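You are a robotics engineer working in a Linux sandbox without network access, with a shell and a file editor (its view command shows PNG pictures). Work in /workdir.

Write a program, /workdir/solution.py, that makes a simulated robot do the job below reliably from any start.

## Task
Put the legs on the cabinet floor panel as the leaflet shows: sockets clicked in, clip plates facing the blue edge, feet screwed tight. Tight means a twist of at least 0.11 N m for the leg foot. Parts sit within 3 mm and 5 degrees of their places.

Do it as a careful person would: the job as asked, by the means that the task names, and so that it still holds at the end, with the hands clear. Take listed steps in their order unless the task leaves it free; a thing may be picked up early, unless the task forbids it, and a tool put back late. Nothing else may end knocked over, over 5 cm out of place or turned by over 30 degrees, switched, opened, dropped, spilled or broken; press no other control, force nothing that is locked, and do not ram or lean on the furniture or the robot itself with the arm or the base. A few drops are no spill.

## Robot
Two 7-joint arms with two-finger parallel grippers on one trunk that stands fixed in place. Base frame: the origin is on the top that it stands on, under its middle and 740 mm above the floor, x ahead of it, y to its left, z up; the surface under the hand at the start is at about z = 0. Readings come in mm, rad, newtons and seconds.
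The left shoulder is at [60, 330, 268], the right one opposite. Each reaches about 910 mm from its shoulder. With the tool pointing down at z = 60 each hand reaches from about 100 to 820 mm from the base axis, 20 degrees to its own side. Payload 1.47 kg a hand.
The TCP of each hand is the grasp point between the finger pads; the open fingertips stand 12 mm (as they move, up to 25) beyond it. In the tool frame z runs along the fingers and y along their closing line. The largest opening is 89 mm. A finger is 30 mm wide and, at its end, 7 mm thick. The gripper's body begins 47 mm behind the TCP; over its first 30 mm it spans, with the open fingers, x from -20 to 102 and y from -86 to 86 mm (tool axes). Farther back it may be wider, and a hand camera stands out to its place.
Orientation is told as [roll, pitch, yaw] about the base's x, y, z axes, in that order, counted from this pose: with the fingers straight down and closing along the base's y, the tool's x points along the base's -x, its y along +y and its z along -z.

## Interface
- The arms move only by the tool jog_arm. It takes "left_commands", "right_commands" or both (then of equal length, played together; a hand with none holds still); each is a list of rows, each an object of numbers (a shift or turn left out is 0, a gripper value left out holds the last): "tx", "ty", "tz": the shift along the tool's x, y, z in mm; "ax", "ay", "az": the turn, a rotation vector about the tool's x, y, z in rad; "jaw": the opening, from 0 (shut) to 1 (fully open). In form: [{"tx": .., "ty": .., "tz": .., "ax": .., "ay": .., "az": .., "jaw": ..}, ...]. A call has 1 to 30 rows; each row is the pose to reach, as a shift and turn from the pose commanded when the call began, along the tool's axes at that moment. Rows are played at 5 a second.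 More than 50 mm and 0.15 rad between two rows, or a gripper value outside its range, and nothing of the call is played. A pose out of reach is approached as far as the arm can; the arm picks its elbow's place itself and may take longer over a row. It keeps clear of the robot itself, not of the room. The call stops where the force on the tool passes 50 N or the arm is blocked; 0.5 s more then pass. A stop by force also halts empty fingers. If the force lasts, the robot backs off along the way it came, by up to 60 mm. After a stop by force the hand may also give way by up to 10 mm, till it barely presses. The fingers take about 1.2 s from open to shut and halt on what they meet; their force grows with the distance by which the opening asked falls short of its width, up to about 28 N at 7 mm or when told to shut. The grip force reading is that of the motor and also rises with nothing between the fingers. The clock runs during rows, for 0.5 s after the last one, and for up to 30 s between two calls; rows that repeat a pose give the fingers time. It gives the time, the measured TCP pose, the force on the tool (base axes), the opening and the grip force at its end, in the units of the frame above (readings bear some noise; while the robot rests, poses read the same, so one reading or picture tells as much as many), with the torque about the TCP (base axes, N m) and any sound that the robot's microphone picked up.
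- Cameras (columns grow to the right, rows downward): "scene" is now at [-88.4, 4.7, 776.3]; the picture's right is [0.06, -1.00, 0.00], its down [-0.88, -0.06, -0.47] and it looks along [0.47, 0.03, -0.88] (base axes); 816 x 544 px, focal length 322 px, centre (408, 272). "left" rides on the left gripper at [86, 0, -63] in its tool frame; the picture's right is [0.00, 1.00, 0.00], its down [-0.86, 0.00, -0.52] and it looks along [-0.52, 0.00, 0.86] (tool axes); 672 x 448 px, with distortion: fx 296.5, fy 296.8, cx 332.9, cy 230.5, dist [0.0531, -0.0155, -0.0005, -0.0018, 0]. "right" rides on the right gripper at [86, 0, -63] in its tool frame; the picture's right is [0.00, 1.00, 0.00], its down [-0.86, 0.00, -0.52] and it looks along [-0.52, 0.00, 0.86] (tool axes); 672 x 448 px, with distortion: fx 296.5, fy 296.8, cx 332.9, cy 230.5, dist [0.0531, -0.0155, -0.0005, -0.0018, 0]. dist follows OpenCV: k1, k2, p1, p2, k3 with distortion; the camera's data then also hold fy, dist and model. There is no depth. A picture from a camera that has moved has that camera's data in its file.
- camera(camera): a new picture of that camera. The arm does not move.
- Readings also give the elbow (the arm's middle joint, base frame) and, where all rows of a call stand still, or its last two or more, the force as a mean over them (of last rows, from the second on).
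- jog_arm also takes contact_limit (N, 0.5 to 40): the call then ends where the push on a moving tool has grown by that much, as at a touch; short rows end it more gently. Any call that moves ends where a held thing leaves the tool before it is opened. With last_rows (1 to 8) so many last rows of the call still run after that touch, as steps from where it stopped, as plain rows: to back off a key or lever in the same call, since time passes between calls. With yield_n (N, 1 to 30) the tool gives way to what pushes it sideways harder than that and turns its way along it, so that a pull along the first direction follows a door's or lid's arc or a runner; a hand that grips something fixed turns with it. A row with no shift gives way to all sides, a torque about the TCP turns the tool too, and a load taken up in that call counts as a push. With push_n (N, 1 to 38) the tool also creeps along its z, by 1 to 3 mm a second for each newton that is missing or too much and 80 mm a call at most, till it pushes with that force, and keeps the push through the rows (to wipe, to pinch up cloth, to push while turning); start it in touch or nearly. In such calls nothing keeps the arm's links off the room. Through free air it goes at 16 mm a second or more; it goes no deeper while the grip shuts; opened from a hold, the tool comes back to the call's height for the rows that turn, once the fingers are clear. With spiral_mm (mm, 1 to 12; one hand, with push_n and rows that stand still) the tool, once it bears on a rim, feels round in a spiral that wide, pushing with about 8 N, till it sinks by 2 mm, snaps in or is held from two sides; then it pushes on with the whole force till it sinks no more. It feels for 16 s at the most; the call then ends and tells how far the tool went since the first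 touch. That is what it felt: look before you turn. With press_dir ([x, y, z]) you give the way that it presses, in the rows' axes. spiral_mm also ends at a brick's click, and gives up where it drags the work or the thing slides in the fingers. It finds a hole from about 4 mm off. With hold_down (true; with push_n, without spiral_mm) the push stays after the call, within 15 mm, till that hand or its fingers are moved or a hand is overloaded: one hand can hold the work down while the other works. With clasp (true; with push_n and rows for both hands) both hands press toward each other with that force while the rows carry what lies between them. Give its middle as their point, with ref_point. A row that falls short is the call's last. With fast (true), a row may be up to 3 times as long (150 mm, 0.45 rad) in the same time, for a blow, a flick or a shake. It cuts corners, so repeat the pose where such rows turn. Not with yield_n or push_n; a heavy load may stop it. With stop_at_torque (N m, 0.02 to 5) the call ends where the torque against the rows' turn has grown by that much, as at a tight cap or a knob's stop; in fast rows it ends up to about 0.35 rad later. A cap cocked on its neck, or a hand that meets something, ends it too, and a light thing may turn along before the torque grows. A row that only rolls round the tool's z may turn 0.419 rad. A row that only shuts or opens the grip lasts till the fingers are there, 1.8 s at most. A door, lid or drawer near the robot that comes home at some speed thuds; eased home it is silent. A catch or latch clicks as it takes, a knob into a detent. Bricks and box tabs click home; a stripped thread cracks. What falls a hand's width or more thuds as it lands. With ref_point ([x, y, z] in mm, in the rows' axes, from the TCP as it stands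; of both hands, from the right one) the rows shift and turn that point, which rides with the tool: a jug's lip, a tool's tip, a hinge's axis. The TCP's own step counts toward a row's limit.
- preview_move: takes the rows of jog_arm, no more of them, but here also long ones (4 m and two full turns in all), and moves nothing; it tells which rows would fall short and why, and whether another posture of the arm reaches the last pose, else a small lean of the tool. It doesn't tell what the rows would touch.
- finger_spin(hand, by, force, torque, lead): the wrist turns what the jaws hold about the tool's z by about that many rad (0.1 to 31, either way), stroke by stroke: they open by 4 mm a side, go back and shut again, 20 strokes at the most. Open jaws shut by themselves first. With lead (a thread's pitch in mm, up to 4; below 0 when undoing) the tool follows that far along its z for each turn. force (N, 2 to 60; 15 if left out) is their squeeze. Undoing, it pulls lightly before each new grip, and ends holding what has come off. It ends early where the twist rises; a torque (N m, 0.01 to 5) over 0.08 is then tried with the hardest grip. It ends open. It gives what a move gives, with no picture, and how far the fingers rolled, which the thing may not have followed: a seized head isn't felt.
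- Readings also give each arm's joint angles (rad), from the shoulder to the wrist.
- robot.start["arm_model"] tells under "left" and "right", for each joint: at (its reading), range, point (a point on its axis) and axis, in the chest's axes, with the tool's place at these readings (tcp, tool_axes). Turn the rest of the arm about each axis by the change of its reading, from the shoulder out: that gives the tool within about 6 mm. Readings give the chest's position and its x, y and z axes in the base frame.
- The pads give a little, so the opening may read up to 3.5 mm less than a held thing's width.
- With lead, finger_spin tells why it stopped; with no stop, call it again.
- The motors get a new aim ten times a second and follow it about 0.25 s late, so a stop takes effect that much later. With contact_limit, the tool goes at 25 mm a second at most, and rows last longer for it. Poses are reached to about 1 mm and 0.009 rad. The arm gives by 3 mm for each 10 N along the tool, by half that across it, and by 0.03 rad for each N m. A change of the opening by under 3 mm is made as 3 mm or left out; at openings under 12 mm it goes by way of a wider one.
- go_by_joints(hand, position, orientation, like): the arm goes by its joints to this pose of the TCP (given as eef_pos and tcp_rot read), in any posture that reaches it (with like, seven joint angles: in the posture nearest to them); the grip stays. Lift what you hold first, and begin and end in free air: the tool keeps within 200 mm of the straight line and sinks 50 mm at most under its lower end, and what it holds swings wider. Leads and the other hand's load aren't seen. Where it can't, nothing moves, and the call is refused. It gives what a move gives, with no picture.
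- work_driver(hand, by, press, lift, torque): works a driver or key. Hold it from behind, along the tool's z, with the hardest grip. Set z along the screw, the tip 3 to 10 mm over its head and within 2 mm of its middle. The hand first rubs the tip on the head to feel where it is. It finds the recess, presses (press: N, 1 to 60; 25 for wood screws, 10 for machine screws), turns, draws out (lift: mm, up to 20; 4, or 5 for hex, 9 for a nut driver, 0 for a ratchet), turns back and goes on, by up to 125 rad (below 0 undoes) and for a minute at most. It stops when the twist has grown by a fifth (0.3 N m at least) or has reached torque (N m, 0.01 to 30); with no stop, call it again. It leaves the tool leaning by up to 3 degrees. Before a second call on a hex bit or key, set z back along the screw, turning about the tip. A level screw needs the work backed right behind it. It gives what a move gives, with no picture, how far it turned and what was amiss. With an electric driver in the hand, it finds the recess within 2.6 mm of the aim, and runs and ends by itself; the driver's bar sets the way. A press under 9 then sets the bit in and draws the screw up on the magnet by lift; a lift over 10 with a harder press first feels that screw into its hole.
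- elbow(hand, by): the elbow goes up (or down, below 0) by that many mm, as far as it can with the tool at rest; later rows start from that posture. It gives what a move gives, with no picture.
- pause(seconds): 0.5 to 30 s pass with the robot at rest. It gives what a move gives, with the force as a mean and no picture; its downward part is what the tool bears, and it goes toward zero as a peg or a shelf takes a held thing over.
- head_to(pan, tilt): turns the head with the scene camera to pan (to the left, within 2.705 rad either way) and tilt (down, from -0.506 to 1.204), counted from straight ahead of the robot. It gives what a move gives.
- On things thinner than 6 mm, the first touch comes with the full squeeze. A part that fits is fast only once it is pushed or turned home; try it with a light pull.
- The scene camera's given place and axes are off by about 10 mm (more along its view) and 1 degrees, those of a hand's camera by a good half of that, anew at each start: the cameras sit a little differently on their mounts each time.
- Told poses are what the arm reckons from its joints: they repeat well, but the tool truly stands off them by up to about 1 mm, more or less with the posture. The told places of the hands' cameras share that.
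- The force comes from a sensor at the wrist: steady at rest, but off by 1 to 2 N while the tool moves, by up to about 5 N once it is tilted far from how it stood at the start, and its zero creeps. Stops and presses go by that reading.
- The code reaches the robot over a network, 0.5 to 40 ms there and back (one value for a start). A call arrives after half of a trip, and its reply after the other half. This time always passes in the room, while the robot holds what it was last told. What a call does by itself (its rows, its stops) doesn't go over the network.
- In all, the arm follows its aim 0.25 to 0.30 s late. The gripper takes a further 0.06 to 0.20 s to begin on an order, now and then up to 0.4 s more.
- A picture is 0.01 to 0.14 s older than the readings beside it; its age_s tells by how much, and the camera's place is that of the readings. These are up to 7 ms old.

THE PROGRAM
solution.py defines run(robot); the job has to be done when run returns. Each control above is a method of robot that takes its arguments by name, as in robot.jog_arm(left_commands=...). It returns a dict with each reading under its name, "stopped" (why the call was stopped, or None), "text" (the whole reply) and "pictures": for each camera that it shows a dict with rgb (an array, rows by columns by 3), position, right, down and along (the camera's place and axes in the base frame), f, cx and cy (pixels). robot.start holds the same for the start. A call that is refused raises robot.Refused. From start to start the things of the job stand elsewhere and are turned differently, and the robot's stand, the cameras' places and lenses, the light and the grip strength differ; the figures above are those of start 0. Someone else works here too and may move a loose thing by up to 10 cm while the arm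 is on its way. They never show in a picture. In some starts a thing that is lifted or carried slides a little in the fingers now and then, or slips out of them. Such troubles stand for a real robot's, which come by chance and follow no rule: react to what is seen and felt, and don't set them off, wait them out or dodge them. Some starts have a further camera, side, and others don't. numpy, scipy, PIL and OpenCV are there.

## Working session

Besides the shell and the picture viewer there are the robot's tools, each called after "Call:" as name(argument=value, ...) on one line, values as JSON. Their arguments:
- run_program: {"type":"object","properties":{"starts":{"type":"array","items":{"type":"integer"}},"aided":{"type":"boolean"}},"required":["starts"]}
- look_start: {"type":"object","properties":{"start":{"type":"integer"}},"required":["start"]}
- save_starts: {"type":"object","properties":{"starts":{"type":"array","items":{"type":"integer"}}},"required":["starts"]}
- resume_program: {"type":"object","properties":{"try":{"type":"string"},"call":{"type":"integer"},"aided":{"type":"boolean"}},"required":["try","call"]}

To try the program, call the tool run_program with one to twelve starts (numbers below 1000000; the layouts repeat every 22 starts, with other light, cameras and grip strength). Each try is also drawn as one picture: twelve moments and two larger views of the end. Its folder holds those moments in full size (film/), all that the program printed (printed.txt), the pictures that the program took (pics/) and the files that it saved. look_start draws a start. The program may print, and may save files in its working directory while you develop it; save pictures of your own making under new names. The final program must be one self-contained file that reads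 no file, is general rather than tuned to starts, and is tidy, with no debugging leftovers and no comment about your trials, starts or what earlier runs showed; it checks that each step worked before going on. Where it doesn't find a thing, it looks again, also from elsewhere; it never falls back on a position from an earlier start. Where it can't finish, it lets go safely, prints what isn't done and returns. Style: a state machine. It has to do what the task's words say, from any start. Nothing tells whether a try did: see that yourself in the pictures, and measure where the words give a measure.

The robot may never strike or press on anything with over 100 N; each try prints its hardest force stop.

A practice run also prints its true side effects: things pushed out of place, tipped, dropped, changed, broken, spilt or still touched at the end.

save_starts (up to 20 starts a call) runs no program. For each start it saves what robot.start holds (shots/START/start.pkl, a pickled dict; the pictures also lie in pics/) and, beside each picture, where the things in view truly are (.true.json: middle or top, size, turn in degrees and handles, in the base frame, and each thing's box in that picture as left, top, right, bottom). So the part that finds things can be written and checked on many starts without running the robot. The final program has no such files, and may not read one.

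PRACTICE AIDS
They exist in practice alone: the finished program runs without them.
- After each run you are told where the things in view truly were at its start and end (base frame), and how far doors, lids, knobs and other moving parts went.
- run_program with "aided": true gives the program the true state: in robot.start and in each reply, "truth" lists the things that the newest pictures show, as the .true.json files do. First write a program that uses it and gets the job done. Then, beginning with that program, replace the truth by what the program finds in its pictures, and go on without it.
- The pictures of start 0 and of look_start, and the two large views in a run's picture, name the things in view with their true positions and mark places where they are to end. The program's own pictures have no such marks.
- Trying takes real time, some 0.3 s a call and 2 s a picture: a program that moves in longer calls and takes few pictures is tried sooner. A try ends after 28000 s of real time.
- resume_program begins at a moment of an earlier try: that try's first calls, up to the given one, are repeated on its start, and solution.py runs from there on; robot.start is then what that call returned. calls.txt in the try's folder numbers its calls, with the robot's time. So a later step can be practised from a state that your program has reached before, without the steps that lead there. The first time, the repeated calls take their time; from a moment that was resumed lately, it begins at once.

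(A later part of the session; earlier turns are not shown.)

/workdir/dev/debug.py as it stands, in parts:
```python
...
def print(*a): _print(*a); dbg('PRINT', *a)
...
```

Call:
run_program(starts=[539,561,528,529,530,531,533,538,541,544,545,547])

```text
start 539: the program ran to its end; ended at 1819 s after 1001 calls; force stops 0; side effects: none; picture: runs/055_start539/film.png
truly, at the start (base frame, mm): cabinet leg middle [383.0, 615.0, 52.0], turned 101.0 degrees; toe kick clip middle [165.0, 398.0, 10.0], turned 128.0 degrees; cabinet leg middle [324.0, -237.0, 52.0], turned -45.0 degrees; toe kick clip middle [55.0, -132.0, 10.0], turned 94.0 degrees; cabinet leg middle [182.0, 552.0, 52.0], turned 80.0 degrees; cabinet leg middle [53.0, -204.0, 52.0], turned -85.0 degrees; leg socket middle [292.0, 568.0, 18.0], turned -23.0 degrees; leg foot middle [53.0, 228.0, 19.0], turned -119.0 degrees; leg socket middle [231.0, -320.0, 18.0], turned -106.0 degrees; leg foot middle [144.0, -68.0, 19.0], turned -55.0 degrees; leg socket middle [540.0, 462.0, 18.0], turned -110.0 degrees; leg foot middle [72.0, 432.0, 19.0], turned 33.0 degrees; leg socket middle [240.0, -168.0, 18.0], turned -82.0 degrees; leg foot middle [411.0, -185.0, 19.0], turned -70.0 degrees; leaflet middle [525.0, 131.0, 133.0], turned -93.0 degrees
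truly, at the end (base frame, mm): cabinet leg middle [345.0, 30.0, 78.0], turned 158.0 degrees; toe kick clip middle [168.0, 310.0, 53.0], turned -91.0 degrees; cabinet leg middle [175.0, 30.0, 78.0], turned 7.0 degrees; toe kick clip middle [167.0, 30.0, 53.0], turned -91.0 degrees; cabinet leg middle [345.0, 310.0, 78.0], turned -115.0 degrees; cabinet leg middle [175.0, 310.0, 78.0], turned -108.0 degrees; leg socket middle [345.0, 310.0, 26.0], turned 157.0 degrees; leg foot middle [175.0, 30.0, 125.0], turned 91.0 degrees; leg socket middle [175.0, 310.0, 26.0], turned -106.0 degrees; leg foot middle [345.0, 310.0, 125.0], turned -87.0 degrees; leg socket middle [345.0, 30.0, 26.0], turned -110.0 degrees; leg foot middle [345.0, 30.0, 125.0], turned -75.0 degrees; leg socket middle [175.0, 30.0, 26.0], turned -82.0 degrees; leg foot middle [175.0, 310.0, 125.0], turned 58.0 degrees
Setback: the fingers met something on their way to the leg
All parts are fitted.

start 561: the program ran to its end; ended at 2016 s after 1173 calls; force stops 0; side effects: none; picture: runs/055_start561/film.png
truly, at the start (base frame, mm): cabinet leg middle [383.0, 615.0, 52.0], turned 101.0 degrees; toe kick clip middle [165.0, 398.0, 10.0], turned 128.0 degrees; cabinet leg middle [324.0, -237.0, 52.0], turned -45.0 degrees; toe kick clip middle [55.0, -132.0, 10.0], turned 94.0 degrees; cabinet leg middle [182.0, 552.0, 52.0], turned 80.0 degrees; cabinet leg middle [53.0, -204.0, 52.0], turned -85.0 degrees; leg socket middle [292.0, 568.0, 18.0], turned -23.0 degrees; leg foot middle [53.0, 228.0, 19.0], turned -119.0 degrees; leg socket middle [231.0, -320.0, 18.0], turned -106.0 degrees; leg foot middle [144.0, -68.0, 19.0], turned -55.0 degrees; leg socket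 middle [540.0, 462.0, 18.0], turned -110.0 degrees; leg foot middle [72.0, 432.0, 19.0], turned 33.0 degrees; leg socket middle [240.0, -168.0, 18.0], turned -82.0 degrees; leg foot middle [411.0, -185.0, 19.0], turned -70.0 degrees; leaflet middle [525.0, 131.0, 133.0], turned -93.0 degrees
truly, at the end (base frame, mm): cabinet leg middle [345.0, 30.0, 78.0], turned 159.0 degrees; toe kick clip middle [169.0, 311.0, 53.0], turned -92.0 degrees; cabinet leg middle [175.0, 30.0, 78.0], turned 96.0 degrees; toe kick clip middle [169.0, 30.0, 53.0], turned -89.0 degrees; cabinet leg middle [345.0, 310.0, 78.0], turned -115.0 degrees; cabinet leg middle [175.0, 310.0, 78.0], turned 164.0 degrees; leg socket middle [345.0, 310.0, 26.0], turned 157.0 degrees; leg foot middle [345.0, 30.0, 125.0], turned 133.0 degrees; leg socket middle [175.0, 310.0, 26.0], turned -104.0 degrees; leg foot middle [175.0, 30.0, 125.0], turned 77.0 degrees; leg socket middle [345.0, 30.0, 26.0], turned -109.0 degrees; leg foot middle [175.0, 310.0, 125.0], turned -59.0 degrees; leg socket middle [175.0, 30.0, 26.0], turned -82.0 degrees; leg foot middle [345.0, 310.0, 125.0], turned -130.0 degrees
Setback: the clip did not go in
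Setback: the clip did not go in
Setback: the clip did not go in
Setback: the clip did not go in
All parts are fitted.

start 528: the program ran to its end; ended at 1541 s after 854 calls; force stops 0; side effects: none; picture: runs/055_start528/film.png
truly, at the start (base frame, mm): cabinet leg middle [295.0, 476.0, 52.0], turned -79.0 degrees; toe kick clip middle [551.0, 410.0, 10.0], turned 154.0 degrees; cabinet leg middle [443.0, -160.0, 52.0], turned -157.0 degrees; toe kick clip middle [394.0, -287.0, 10.0], turned 160.0 degrees; cabinet leg middle [418.0, 347.0, 52.0], turned 95.0 degrees; cabinet leg middle [64.0, -204.0, 52.0], turned 142.0 degrees; leg socket middle [432.0, 455.0, 18.0], turned 167.0 degrees; leg foot middle [162.0, 393.0, 19.0], turned 163.0 degrees; leg socket middle [198.0, -167.0, 18.0], turned -1.0 degrees; leg foot middle [236.0, -417.0, 19.0], turned -14.0 degrees; leg socket middle [185.0, 304.0, 18.0], turned 169.0 degrees; leg foot middle [451.0, 577.0, 19.0], turned -92.0 degrees; leg socket middle [549.0, -232.0, 18.0], turned 60.0 degrees; leg foot middle [502.0, -388.0, 19.0], turned -55.0 degrees; leaflet middle [601.0, 108.0, 133.0], turned -90.0 degrees
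truly, at the end (base frame, mm): cabinet leg middle [275.0, -70.0, 78.0], turned -31.0 degrees; toe kick clip middle [269.0, 210.0, 53.0], turned -90.0 degrees; cabinet leg middle [445.0, 210.0, 78.0], turned 137.0 degrees; toe kick clip middle [268.0, -70.0, 53.0], turned -91.0 degrees; cabinet leg middle [275.0, 210.0, 78.0], turned 74.0 degrees; cabinet leg middle [445.0, -70.0, 78.0], turned 176.0 degrees; leg socket middle [275.0, 210.0, 26.0], turned 76.0 degrees; leg foot middle [445.0, 210.0, 125.0], turned -64.0 degrees; leg socket middle [445.0, -70.0, 26.0], turned 88.0 degrees; leg foot middle [445.0, -70.0, 125.0], turned 164.0 degrees; leg socket middle [445.0, 210.0, 26.0], turned 49.0 degrees; leg foot middle [275.0, 210.0, 125.0], turned -170.0 degrees; leg socket middle [275.0, -70.0, 26.0], turned 151.0 degrees; leg foot middle [275.0, -70.0, 125.0], turned 3.0 degrees
All parts are fitted.

start 529: the program ran to its end; ended at 1386 s after 735 calls; force stops 0; side effects: none; picture: runs/055_start529/film.png
truly, at the start (base frame, mm): cabinet leg middle [664.0, 284.0, 52.0], turned 77.0 degrees; toe kick clip middle [346.0, 225.0, 10.0], turned -126.0 degrees; cabinet leg middle [596.0, -390.0, 52.0], turned -171.0 degrees; toe kick clip middle [208.0, -335.0, 10.0], turned 29.0 degrees; cabinet leg middle [434.0, 341.0, 52.0], turned 38.0 degrees; cabinet leg middle [194.0, -201.0, 52.0], turned 124.0 degrees; leg socket middle [416.0, 451.0, 18.0], turned 175.0 degrees; leg foot middle [295.0, 417.0, 19.0], turned 61.0 degrees; leg socket middle [379.0, -520.0, 18.0], turned -82.0 degrees; leg foot middle [113.0, -462.0, 19.0], turned 52.0 degrees; leg socket middle [173.0, 161.0, 18.0], turned 132.0 degrees; leg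 foot middle [560.0, 229.0, 19.0], turned 61.0 degrees; leg socket middle [307.0, -344.0, 18.0], turned 94.0 degrees; leg foot middle [470.0, -405.0, 19.0], turned 23.0 degrees; leaflet middle [621.0, -69.0, 133.0], turned -94.0 degrees
truly, at the end (base frame, mm): cabinet leg middle [275.0, 110.0, 78.0], turned 41.0 degrees; toe kick clip middle [269.0, -170.0, 53.0], turned -90.0 degrees; cabinet leg middle [275.0, -170.0, 78.0], turned -88.0 degrees; toe kick clip middle [269.0, 110.0, 53.0], turned -88.0 degrees; cabinet leg middle [445.0, 110.0, 78.0], turned -97.0 degrees; cabinet leg middle [445.0, -170.0, 78.0], turned 95.0 degrees; leg socket middle [445.0, 110.0, 26.0], turned 85.0 degrees; leg foot middle [445.0, 110.0, 125.0], turned -90.0 degrees; leg socket middle [445.0, -170.0, 26.0], turned 97.0 degrees; leg foot middle [445.0, -170.0, 125.0], turned -25.0 degrees; leg socket middle [275.0, 110.0, 26.0], turned 42.0 degrees; leg foot middle [275.0, 110.0, 125.0], turned 14.0 degrees; leg socket middle [275.0, -170.0, 26.0], turned 94.0 degrees; leg foot middle [275.0, -170.0, 125.0], turned 81.0 degrees
All parts are fitted.

start 530: the program ran to its end; ended at 1825 s after 1034 calls; force stops 0; side effects: none; picture: runs/055_start530/film.png
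truly, at the start (base frame, mm): cabinet leg middle [345.0, 343.0, 52.0], turned 61.0 degrees; toe kick clip middle [81.0, 164.0, 10.0], turned 157.0 degrees; cabinet leg middle [526.0, -429.0, 52.0], turned 163.0 degrees; toe kick clip middle [130.0, -52.0, 10.0], turned -134.0 degrees; cabinet leg middle [470.0, 431.0, 52.0], turned -172.0 degrees; cabinet leg middle [418.0, -321.0, 52.0], turned -75.0 degrees; leg socket middle [340.0, 435.0, 18.0], turned -13.0 degrees; leg foot middle [427.0, 358.0, 19.0], turned 7.0 degrees; leg socket middle [522.0, -332.0, 18.0], turned -152.0 degrees; leg foot middle [245.0, -376.0, 19.0], turned 176.0 degrees; leg socket middle [571.0, 327.0, 18.0], turned 61.0 degrees; leg foot middle [210.0, 313.0, 19.0], turned 118.0 degrees; leg socket middle [383.0, -236.0, 18.0], turned 180.0 degrees; leg foot middle [198.0, -257.0, 19.0], turned -56.0 degrees; leaflet middle [558.0, 1.0, 133.0], turned -91.0 degrees
truly, at the end (base frame, mm): cabinet leg middle [395.0, 160.0, 78.0], turned -15.0 degrees; toe kick clip middle [218.0, 160.0, 53.0], turned 90.0 degrees; cabinet leg middle [395.0, -120.0, 78.0], turned -93.0 degrees; toe kick clip middle [218.0, -120.0, 53.0], turned -90.0 degrees; cabinet leg middle [225.0, 160.0, 78.0], turned 149.0 degrees; cabinet leg middle [225.0, -120.0, 78.0], turned -59.0 degrees; leg socket middle [395.0, 160.0, 26.0], turned 167.0 degrees; leg foot middle [225.0, 160.0, 125.0], turned -40.0 degrees; leg socket middle [225.0, -120.0, 26.0], turned -57.0 degrees; leg foot middle [225.0, -120.0, 125.0], turned -94.0 degrees; leg socket middle [225.0, 160.0, 26.0], turned -29.0 degrees; leg foot middle [395.0, 160.0, 125.0], turned -5.0 degrees; leg socket middle [395.0, -120.0, 26.0], turned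 -92.0 degrees; leg foot middle [395.0, -120.0, 125.0], turned 2.0 degrees
Setback: the clip slipped out of the fingers
All parts are fitted.

start 531: the program ran to its end; ended at 1421 s after 751 calls; force stops 0; side effects: none; picture: runs/055_start531/film.png
truly, at the start (base frame, mm): cabinet leg middle [447.0, 366.0, 52.0], turned -28.0 degrees; toe kick clip middle [370.0, 448.0, 10.0], turned 100.0 degrees; cabinet leg middle [318.0, -149.0, 53.0], turned 166.0 degrees; toe kick clip middle [378.0, -358.0, 10.0], turned -177.0 degrees; cabinet leg middle [517.0, 434.0, 52.0], turned 148.0 degrees; cabinet leg middle [352.0, -212.0, 52.0], turned 122.0 degrees; leg socket middle [331.0, 348.0, 18.0], turned 80.0 degrees; leg foot middle [195.0, 148.0, 19.0], turned -117.0 degrees; leg socket middle [258.0, -321.0, 18.0], turned 55.0 degrees; leg foot middle [186.0, -115.0, 19.0], turned 81.0 degrees; leg socket middle [492.0, 570.0, 18.0], turned 15.0 degrees; leg foot middle [194.0, 339.0, 19.0], turned 80.0 degrees; leg socket middle [527.0, -189.0, 18.0], turned -175.0 degrees; leg foot middle [169.0, -391.0, 19.0], turned 169.0 degrees; leaflet middle [610.0, 97.0, 133.0], turned -87.0 degrees
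truly, at the end (base frame, mm): cabinet leg middle [275.0, -70.0, 78.0], turned 5.0 degrees; toe kick clip middle [269.0, 210.0, 53.0], turned -89.0 degrees; cabinet leg middle [445.0, -70.0, 78.0], turned -77.0 degrees; toe kick clip middle [268.0, -70.0, 53.0], turned -92.0 degrees; cabinet leg middle [445.0, 210.0, 78.0], turned 53.0 degrees; cabinet leg middle [275.0, 210.0, 78.0], turned 168.0 degrees; leg socket middle [275.0, 210.0, 26.0], turned 80.0 degrees; leg foot middle [445.0, -70.0, 125.0], turned 1.0 degrees; leg socket middle [445.0, 210.0, 26.0], turned 55.0 degrees; leg foot middle [275.0, -70.0, 125.0], turned 138.0 degrees; leg socket middle [445.0, -70.0, 26.0], turned 15.0 degrees; leg foot middle [445.0, 210.0, 125.0], turned -57.0 degrees; leg socket middle [275.0, -70.0, 26.0], turned -84.0 degrees; leg foot middle [275.0, 210.0, 125.0], turned -149.0 degrees
All parts are fitted.

start 533: the program ran to its end; ended at 1519 s after 822 calls; force stops 0; side effects: none; picture: runs/055_start533/film.png
truly, at the start (base frame, mm): cabinet leg middle [195.0, 339.0, 52.0], turned 54.0 degrees; cabinet leg middle [478.0, -230.0, 52.0], turned -157.0 degrees; toe kick clip middle [167.0, -157.0, 10.0], turned 79.0 degrees; cabinet leg middle [367.0, 521.0, 52.0], turned 100.0 degrees; cabinet leg middle [482.0, -305.0, 52.0], turned 124.0 degrees; leg socket middle [90.0, 68.0, 18.0], turned -177.0 degrees; leg foot middle [433.0, 438.0, 19.0], turned 43.0 degrees; leg socket middle [284.0, -183.0, 18.0], turned 139.0 degrees; leg foot middle [266.0, -393.0, 19.0], turned 99.0 degrees; leg socket middle [548.0, 434.0, 18.0], turned 153.0 degrees; leg foot middle [276.0, 418.0, 19.0], turned -46.0 degrees; leg socket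 middle [383.0, -177.0, 18.0], turned 150.0 degrees; leg foot middle [603.0, -178.0, 19.0], turned 133.0 degrees; leaflet middle [574.0, 128.0, 133.0], turned -87.0 degrees
truly, at the end (base frame, mm): cabinet leg middle [395.0, -20.0, 78.0], turned 90.0 degrees; toe kick clip middle [218.0, 260.0, 53.0], turned -90.0 degrees; cabinet leg middle [395.0, 260.0, 78.0], turned 152.0 degrees; toe kick clip middle [219.0, -20.0, 53.0], turned -91.0 degrees; cabinet leg middle [225.0, 260.0, 78.0], turned 48.0 degrees; cabinet leg middle [225.0, -20.0, 78.0], turned 148.0 degrees; leg socket middle [395.0, -20.0, 26.0], turned -88.0 degrees; leg foot middle [395.0, 260.0, 125.0], turned -94.0 degrees; leg socket middle [225.0, 260.0, 26.0], turned 50.0 degrees; leg foot middle [395.0, -20.0, 125.0], turned -127.0 degrees; leg socket middle [395.0, 260.0, 26.0], turned 64.0 degrees; leg foot middle [225.0, 260.0, 125.0], turned -122.0 degrees; leg socket middle [225.0, -20.0, 26.0], turned 150.0 degrees; leg foot middle [225.0, -20.0, 125.0], turned -123.0 degrees
Setback: go_by_joints was refused: it found no way there; nothing moved
All parts are fitted.

start 538: the program ran to its end; ended at 1395 s after 758 calls; force stops 0; side effects: none; picture: runs/055_start538/film.png
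truly, at the start (base frame, mm): cabinet leg middle [479.0, 289.0, 52.0], turned 28.0 degrees; toe kick clip middle [447.0, 419.0, 10.0], turned -119.0 degrees; cabinet leg middle [553.0, -209.0, 52.0], turned -60.0 degrees; toe kick clip middle [200.0, -284.0, 10.0], turned 20.0 degrees; cabinet leg middle [556.0, 350.0, 52.0], turned 142.0 degrees; cabinet leg middle [284.0, -168.0, 52.0], turned -94.0 degrees; leg socket middle [429.0, 551.0, 18.0], turned 109.0 degrees; leg foot middle [636.0, 502.0, 19.0], turned -99.0 degrees; leg socket middle [551.0, -296.0, 18.0], turned -34.0 degrees; leg foot middle [311.0, -293.0, 19.0], turned 96.0 degrees; leg foot middle [285.0, 359.0, 19.0], turned -45.0 degrees; leg socket middle [456.0, -430.0, 18.0], turned -97.0 degrees; leg foot middle [305.0, -410.0, 19.0], turned 20.0 degrees; leaflet middle [629.0, 70.0, 133.0], turned -90.0 degrees
truly, at the end (base frame, mm): cabinet leg middle [445.0, 210.0, 78.0], turned -53.0 degrees; toe kick clip middle [269.0, 210.0, 53.0], turned -89.0 degrees; cabinet leg middle [445.0, -70.0, 78.0], turned 82.0 degrees; toe kick clip middle [269.0, -70.0, 53.0], turned -91.0 degrees; cabinet leg middle [275.0, 210.0, 78.0], turned 107.0 degrees; cabinet leg middle [275.0, -70.0, 78.0], turned 54.0 degrees; leg socket middle [275.0, 210.0, 26.0], turned 19.0 degrees; leg foot middle [445.0, 210.0, 125.0], turned 110.0 degrees; leg socket middle [275.0, -70.0, 26.0], turned -34.0 degrees; leg foot middle [445.0, -70.0, 125.0], turned -161.0 degrees; leg socket middle [445.0, 210.0, 26.0], turned 128.0 degrees; leg foot middle [275.0, 210.0, 125.0], turned -107.0 degrees; leg socket middle [445.0, -70.0, 26.0], turned -6.0 degrees; leg foot middle [275.0, -70.0, 125.0], turned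 93.0 degrees
All parts are fitted.

start 541: the program ran to its end; ended at 1597 s after 876 calls; force stops 0; side effects: none; picture: runs/055_start541/film.png
truly, at the start (base frame, mm): cabinet leg middle [154.0, 169.0, 52.0], turned 47.0 degrees; toe kick clip middle [72.0, 194.0, 10.0], turned 161.0 degrees; cabinet leg middle [739.0, -106.0, 52.0], turned 106.0 degrees; toe kick clip middle [541.0, -460.0, 10.0], turned -64.0 degrees; cabinet leg middle [209.0, 125.0, 52.0], turned -176.0 degrees; cabinet leg middle [696.0, -298.0, 52.0], turned -148.0 degrees; leg socket middle [129.0, 24.0, 18.0], turned -1.0 degrees; leg foot middle [-40.0, -94.0, 19.0], turned 46.0 degrees; leg socket middle [483.0, -321.0, 18.0], turned 149.0 degrees; leg foot middle [450.0, -415.0, 19.0], turned -131.0 degrees; leg socket middle [47.0, 81.0, 18.0], turned -47.0 degrees; leg foot middle [95.0, -194.0, 19.0], turned 150.0 degrees; leg socket middle [635.0, -238.0, 18.0], turned 56.0 degrees; leg foot middle [574.0, -565.0, 19.0], turned -65.0 degrees; leaflet middle [524.0, 56.0, 133.0], turned -42.0 degrees
truly, at the end (base frame, mm): cabinet leg middle [308.0, 39.0, 78.0], turned 11.0 degrees; toe kick clip middle [381.0, -284.0, 53.0], turned -44.0 degrees; cabinet leg middle [506.0, -159.0, 78.0], turned -47.0 degrees; toe kick clip middle [183.0, -86.0, 53.0], turned -45.0 degrees; cabinet leg middle [187.0, -81.0, 78.0], turned 86.0 degrees; cabinet leg middle [385.0, -279.0, 78.0], turned -81.0 degrees; leg socket middle [506.0, -159.0, 26.0], turned 134.0 degrees; leg foot middle [385.0, -279.0, 125.0], turned -106.0 degrees; leg socket middle [308.0, 39.0, 26.0], turned -166.0 degrees; leg foot middle [187.0, -81.0, 125.0], turned -134.0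 degrees; leg socket middle [187.0, -81.0, 26.0], turned -92.0 degrees; leg foot middle [506.0, -159.0, 125.0], turned 178.0 degrees; leg socket middle [385.0, -279.0, 26.0], turned 101.0 degrees; leg foot middle [308.0, 39.0, 125.0], turned -111.0 degrees
All parts are fitted.

start 544: the program ran to its end; ended at 1864 s after 1113 calls; force stops 0; side effects: none; picture: runs/055_start544/film.png
truly, at the start (base frame, mm): cabinet leg middle [364.0, 602.0, 52.0], turned 92.0 degrees; toe kick clip middle [107.0, 199.0, 10.0], turned 8.0 degrees; cabinet leg middle [386.0, -118.0, 52.0], turned 149.0 degrees; toe kick clip middle [244.0, -111.0, 10.0], turned -70.0 degrees; cabinet leg middle [209.0, -406.0, 52.0], turned 96.0 degrees; leg foot middle [121.0, 76.0, 19.0], turned 9.0 degrees; leg socket middle [374.0, -409.0, 18.0], turned -33.0 degrees; leg foot middle [99.0, -205.0, 19.0], turned 137.0 degrees; leg foot middle [495.0, 400.0, 19.0], turned -1.0 degrees; leg socket middle [469.0, -222.0, 18.0], turned -23.0 degrees; leg foot middle [312.0, -258.0, 19.0], turned 116.0 degrees; leaflet middle [579.0, 74.0, 133.0], turned -90.0 degrees
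truly, at the end (base frame, mm): cabinet leg middle [225.0, 260.0, 78.0], turned 23.0 degrees; toe kick clip middle [219.0, 260.0, 53.0], turned -90.0 degrees; cabinet leg middle [395.0, 260.0, 78.0], turned 113.0 degrees; toe kick clip middle [219.0, -20.0, 53.0], turned -90.0 degrees; cabinet leg middle [395.0, -20.0, 78.0], turned 55.0 degrees; cabinet leg middle [225.0, -20.0, 78.0], turned 155.0 degrees; leg socket middle [225.0, 260.0, 26.0], turned 24.0 degrees; leg foot middle [395.0, 260.0, 125.0], turned -23.0 degrees; leg socket middle [395.0, -20.0, 26.0], turned 57.0 degrees; leg foot middle [395.0, -20.0, 125.0], turned 135.0 degrees; leg socket middle [395.0, 260.0, 26.0], turned 115.0 degrees; leg foot middle [225.0, 260.0, 125.0], turned -63.0 degrees; leg socket middle [225.0, -20.0, 26.0], turned 67.0 degrees; leg foot middle [225.0, -20.0, 125.0], turned -126.0 degrees
Setback: the clip slipped out of the fingers
Setback: the clip slipped out of the fingers
All parts are fitted.

start 545: the program ran to its end; ended at 1825 s after 1077 calls; force stops 0; side effects: none; picture: runs/055_start545/film.png
truly, at the start (base frame, mm): cabinet leg middle [439.0, 289.0, 52.0], turned 67.0 degrees; toe kick clip middle [272.0, 523.0, 10.0], turned -156.0 degrees; cabinet leg middle [384.0, -302.0, 52.0], turned 61.0 degrees; toe kick clip middle [197.0, -207.0, 10.0], turned 45.0 degrees; cabinet leg middle [346.0, 395.0, 52.0], turned 60.0 degrees; cabinet leg middle [331.0, -237.0, 52.0], turned -81.0 degrees; leg socket middle [169.0, 207.0, 18.0], turned 41.0 degrees; leg foot middle [239.0, 394.0, 19.0], turned 111.0 degrees; leg socket middle [413.0, -392.0, 18.0], turned -50.0 degrees; leg foot middle [551.0, -315.0, 19.0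], turned -169.0 degrees; leg socket middle [434.0, 391.0, 18.0], turned 169.0 degrees; leg foot middle [577.0, 563.0, 19.0], turned 150.0 degrees; leg socket middle [542.0, -220.0, 18.0], turned -62.0 degrees; leg foot middle [183.0, -382.0, 19.0], turned -38.0 degrees; leaflet middle [600.0, 54.0, 133.0], turned -90.0 degrees
truly, at the end (base frame, mm): cabinet leg middle [275.0, -70.0, 78.0], turned 117.0 degrees; toe kick clip middle [269.0, 210.0, 53.0], turned -90.0 degrees; cabinet leg middle [445.0, -70.0, 78.0], turned 136.0 degrees; toe kick clip middle [269.0, -70.0, 53.0], turned -89.0 degrees; cabinet leg middle [275.0, 210.0, 78.0], turned -13.0 degrees; cabinet leg middle [445.0, 210.0, 78.0], turned -117.0 degrees; leg socket middle [445.0, 210.0, 26.0], turned 65.0 degrees; leg foot middle [445.0, 210.0, 125.0], turned -83.0 degrees; leg socket middle [445.0, -70.0, 26.0], turned 48.0 degrees; leg foot middle [275.0, -70.0, 125.0], turned -111.0 degrees; leg socket middle [275.0, 210.0, 26.0], turned 79.0 degrees; leg foot middle [275.0, 210.0, 125.0], turned 73.0 degrees; leg socket middle [275.0, -70.0, 26.0], turned 28.0 degrees; leg foot middle [445.0, -70.0, 125.0], turned 140.0 degrees
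Setback: the socket slipped out of the fingers
Setback: the clip slipped out of the fingers
Setback: the clip slipped out of the fingers
All parts are fitted.

start 547: the program ran to its end; ended at 1588 s after 893 calls; force stops 0; side effects: none; picture: runs/055_start547/film.png
truly, at the start (base frame, mm): cabinet leg middle [347.0, 328.0, 52.0], turned -114.0 degrees; toe kick clip middle [64.0, 223.0, 10.0], turned -76.0 degrees; cabinet leg middle [263.0, -151.0, 52.0], turned 163.0 degrees; toe kick clip middle [181.0, -301.0, 10.0], turned 0.0 degrees; cabinet leg middle [571.0, 420.0, 52.0], turned 147.0 degrees; cabinet leg middle [453.0, -342.0, 52.0], turned -79.0 degrees; leg socket middle [154.0, 51.0, 18.0], turned 11.0 degrees; leg foot middle [239.0, 535.0, 19.0], turned 81.0 degrees; leg socket middle [279.0, -297.0, 18.0], turned -34.0 degrees; leg foot middle [663.0, -222.0, 19.0], turned 160.0 degrees; leg socket middle [403.0, 455.0, 18.0], turned -5.0 degrees; leg foot middle [267.0, 447.0, 19.0], turned 6.0 degrees; leg socket middle [84.0, -201.0, 18.0], turned -64.0 degrees; leg foot middle [407.0, -205.0, 19.0], turned 44.0 degrees; leaflet middle [627.0, 62.0, 133.0], turned -91.0 degrees
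truly, at the end (base frame, mm): cabinet leg middle [275.0, 210.0, 78.0], turned 174.0 degrees; toe kick clip middle [269.0, 210.0, 53.0], turned -90.0 degrees; cabinet leg middle [275.0, -70.0, 78.0], turned 144.0 degrees; toe kick clip middle [269.0, -70.0, 53.0], turned -91.0 degrees; cabinet leg middle [445.0, 210.0, 78.0], turned 25.0 degrees; cabinet leg middle [445.0, -70.0, 78.0], turned 10.0 degrees; leg socket middle [445.0, -70.0, 26.0], turned 11.0 degrees; leg foot middle [445.0, 210.0, 125.0], turned -84.0 degrees; leg socket middle [275.0, -70.0, 26.0], turned 56.0 degrees; leg foot middle [445.0, -70.0, 125.0], turned -21.0 degrees; leg socket middle [275.0, 210.0, 26.0], turned -94.0 degrees; leg foot middle [275.0, 210.0, 125.0], turned -70.0 degrees; leg socket middle [445.0, 210.0, 26.0], turned -153.0 degrees; leg foot middle [275.0, -70.0, 125.0], turned 147.0 degrees
All parts are fitted.
```

```bash
cd /workdir && md5sum solution.py solution_final_v48.py.txt && ls runs/055_start530 runs/055_start530/film && cat runs/055_start530/printed.txt && for s in 539 561 528 529 530 531 533 538 541 544 545 547; do echo "$s thuds: $(grep -c -i thud runs/055_start$s/calls.txt) cracks: $(grep -c -i crack runs/055_start$s/calls.txt) snaps: $(grep -c -i -E 'snap|click' runs/055_start$s/calls.txt)"; done; head -5 runs/055_start530/calls.txt | cut -c1-300
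```

```text
dd10b7f1cf5e64503db8fbd21ef1e9f4  solution.py
dd10b7f1cf5e64503db8fbd21ef1e9f4  solution_final_v48.py.txt
runs/055_start530:
calls.txt
film
film.png
pics
printed.txt
solution.py

runs/055_start530/film:
00_0s.png
01_63s.png
02_112s.png
03_179s.png
04_280s.png
05_433s.png
06_607s.png
07_830s.png
08_1031s.png
09_1275s.png
10_1492s.png
11_1825s.png
Setback: the clip slipped out of the fingers
All parts are fitted.
539 thuds: 0 cracks: 0 snaps: 0
561 thuds: 0 cracks: 0 snaps: 0
528 thuds: 0 cracks: 0 snaps: 0
529 thuds: 0 cracks: 0 snaps: 0
530 thuds: 0 cracks: 0 snaps: 0
531 thuds: 0 cracks: 0 snaps: 0
533 thuds: 0 cracks: 0 snaps: 0
538 thuds: 0 cracks: 0 snaps: 0
541 thuds: 0 cracks: 0 snaps: 0
544 thuds: 0 cracks: 0 snaps: 0
545 thuds: 0 cracks: 0 snaps: 0
547 thuds: 0 cracks: 0 snaps: 0
1 1.4 s jog_arm
2 5.1 s go_by_joints
3 6.5 s jog_arm
4 10.0 s go_by_joints
5 11.2 s go_by_joints
```

View /workdir/runs/055_start530/film.png

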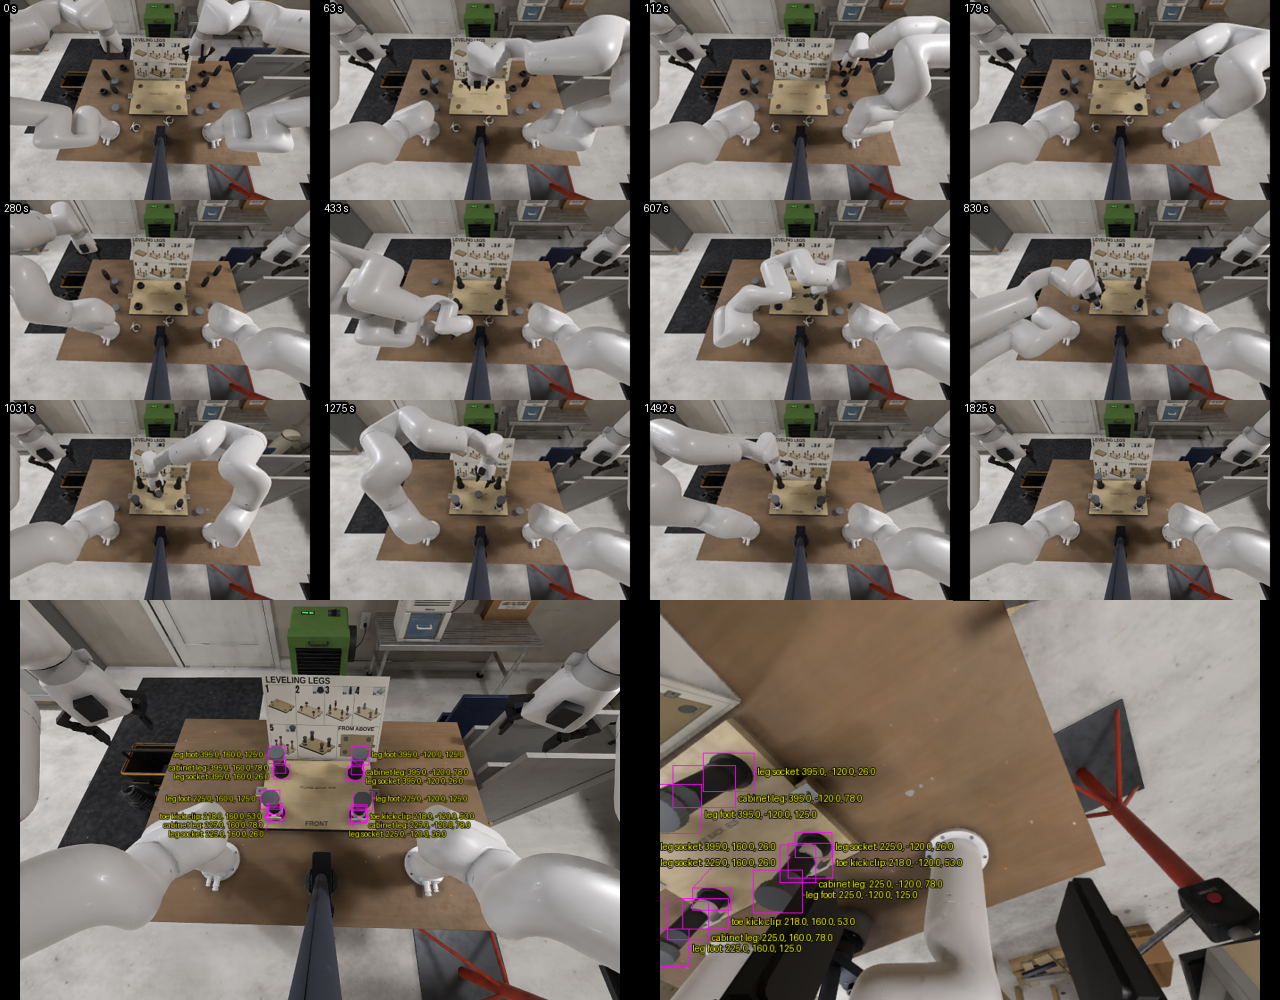

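```bash
cd /workdir && grep -n -i -E "^CLIP|^PLATE|^TIGHT|def clip|clip_shape|clip_points" solution.py; sed -n "$(grep -n '^CLIP' solution.py | head -1 | cut -d: -f1),+8p" solution.py; ls runs/055_start530/pics/*.png | tail -8; python3 - <<'EOF'
from PIL import Image
import glob
fs=[f for f in sorted(glob.glob('/workdir/runs/055_start530/pics/*.png')) if 'scene' not in f and 'side' not in f][-4:]
print(fs)
W=Image.new('RGB',(1344,896))
for i,f in enumerate(fs): W.paste(Image.open(f).convert('RGB'),((i%2)*672,(i//2)*448))
W.save('/workdir/dev/end530.png')
EOF
cmp solution.py runs/055_start530/solution.py && echo "solution.py is the file that was tried"
```

```text
218:CLIP_TOP = np.vstack([circle(22, 19, 24)[np.r_[0:10, 15:24]], block((33,), np.linspace(-22, 22, 9), (19,))])
220:CLIP = Kind("clip", 2, 20, -0.25,
1344:PLATE_WIDTH, PLATE_THICKNESS = 50.0, 4.5
CLIP_TOP = np.vstack([circle(22, 19, 24)[np.r_[0:10, 15:24]], block((33,), np.linspace(-22, 22, 9), (19,))])
ON_SIDE = turn((QUARTER, 0, 0))
CLIP = Kind("clip", 2, 20, -0.25,
            ring_sectors(19.9, 24.1, 20, 150 * DEG, 14)
            + [block((22, 31), (-8, 8), (0, 20)), block((30.5, 35), (-25, 25), (0, 20))],
            CLIP_TOP, CLIP_TOP, width=48, tips=13, rim=106, seat=43.5, slack=10,
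            falls=tilts(0, 90, -90) + [ON_SIDE], lies=tilts(0, 90) + [ON_SIDE],
            holds=[((0, 1, 0), (0, 0, 10), 48), ((1, 0, 0), (7, 0, 10), 56),
                   (UP, (4, 20, 10), 20), (UP, (26, 0, 10), 20)])
runs/055_start530/pics/928_right.png
runs/055_start530/pics/930_right.png
runs/055_start530/pics/936_right.png
runs/055_start530/pics/940_right.png
runs/055_start530/pics/948_right.png
runs/055_start530/pics/951_right.png
runs/055_start530/pics/960_right.png
runs/055_start530/pics/962_right.png
['/workdir/runs/055_start530/pics/948_right.png', '/workdir/runs/055_start530/pics/951_right.png', '/workdir/runs/055_start530/pics/960_right.png', '/workdir/runs/055_start530/pics/962_right.png']
solution.py is the file that was tried
```

View /workdir/dev/end530.png

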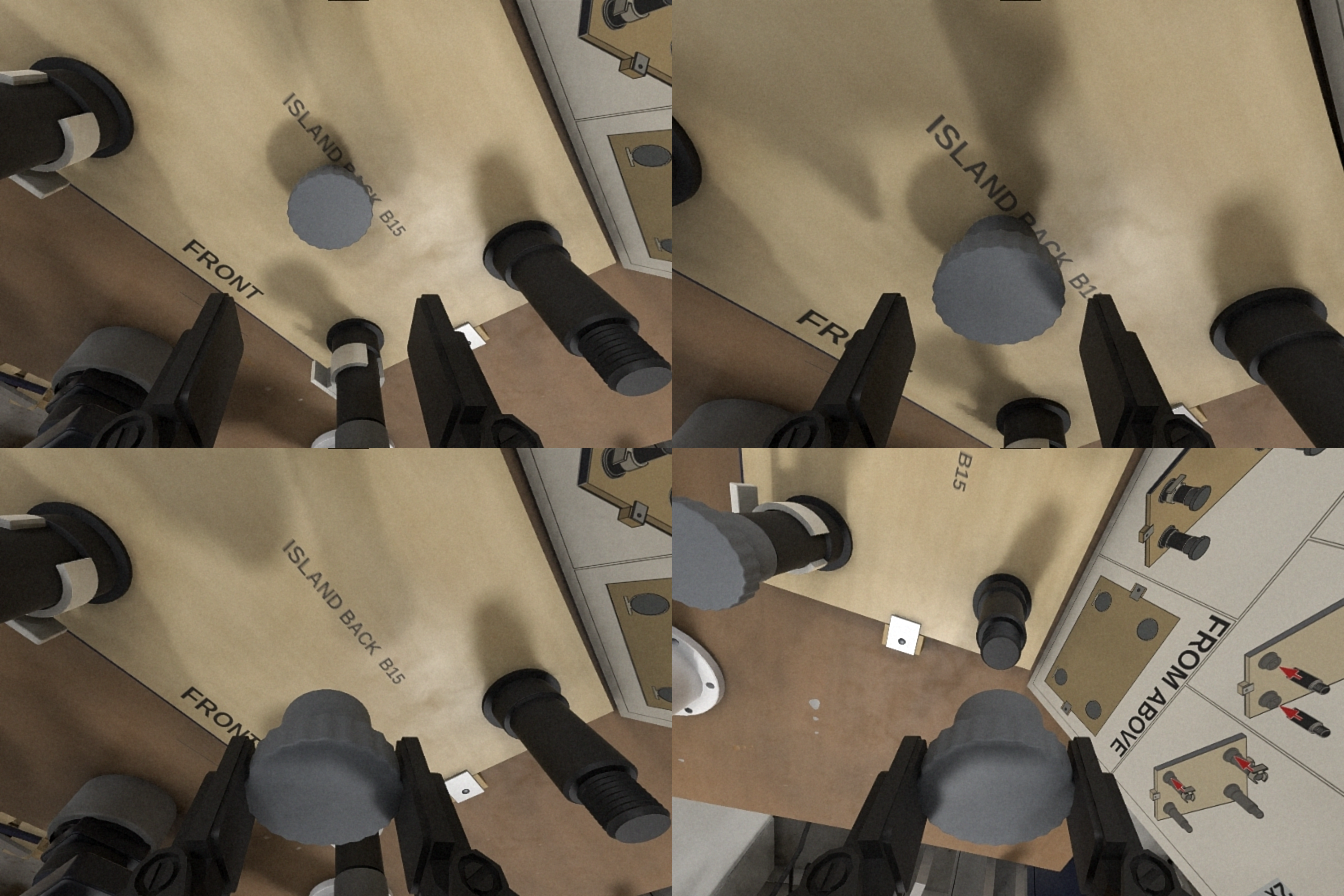

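View /workdir/runs/055_start561/film.png

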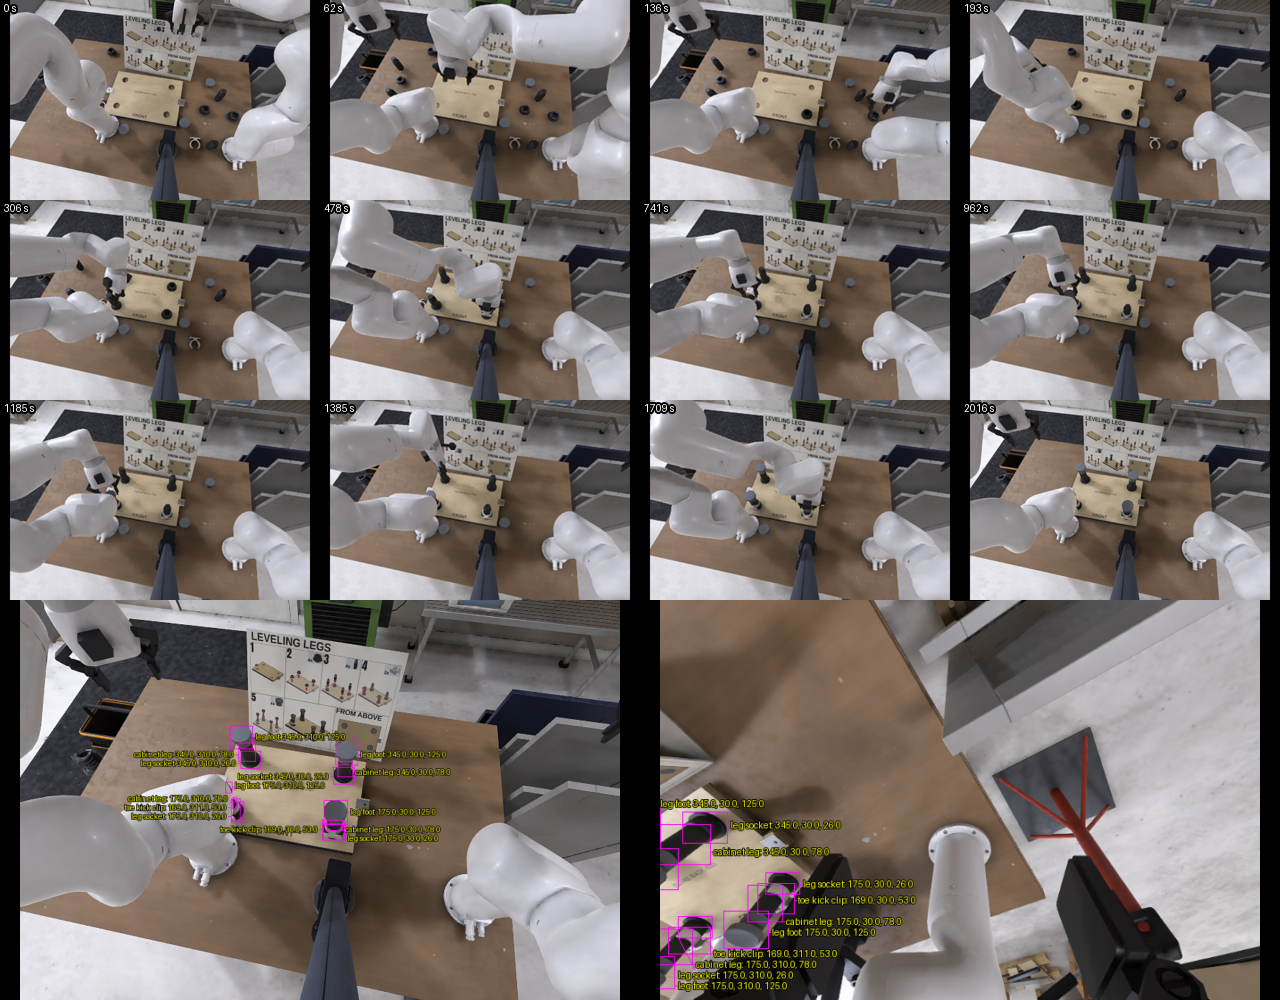

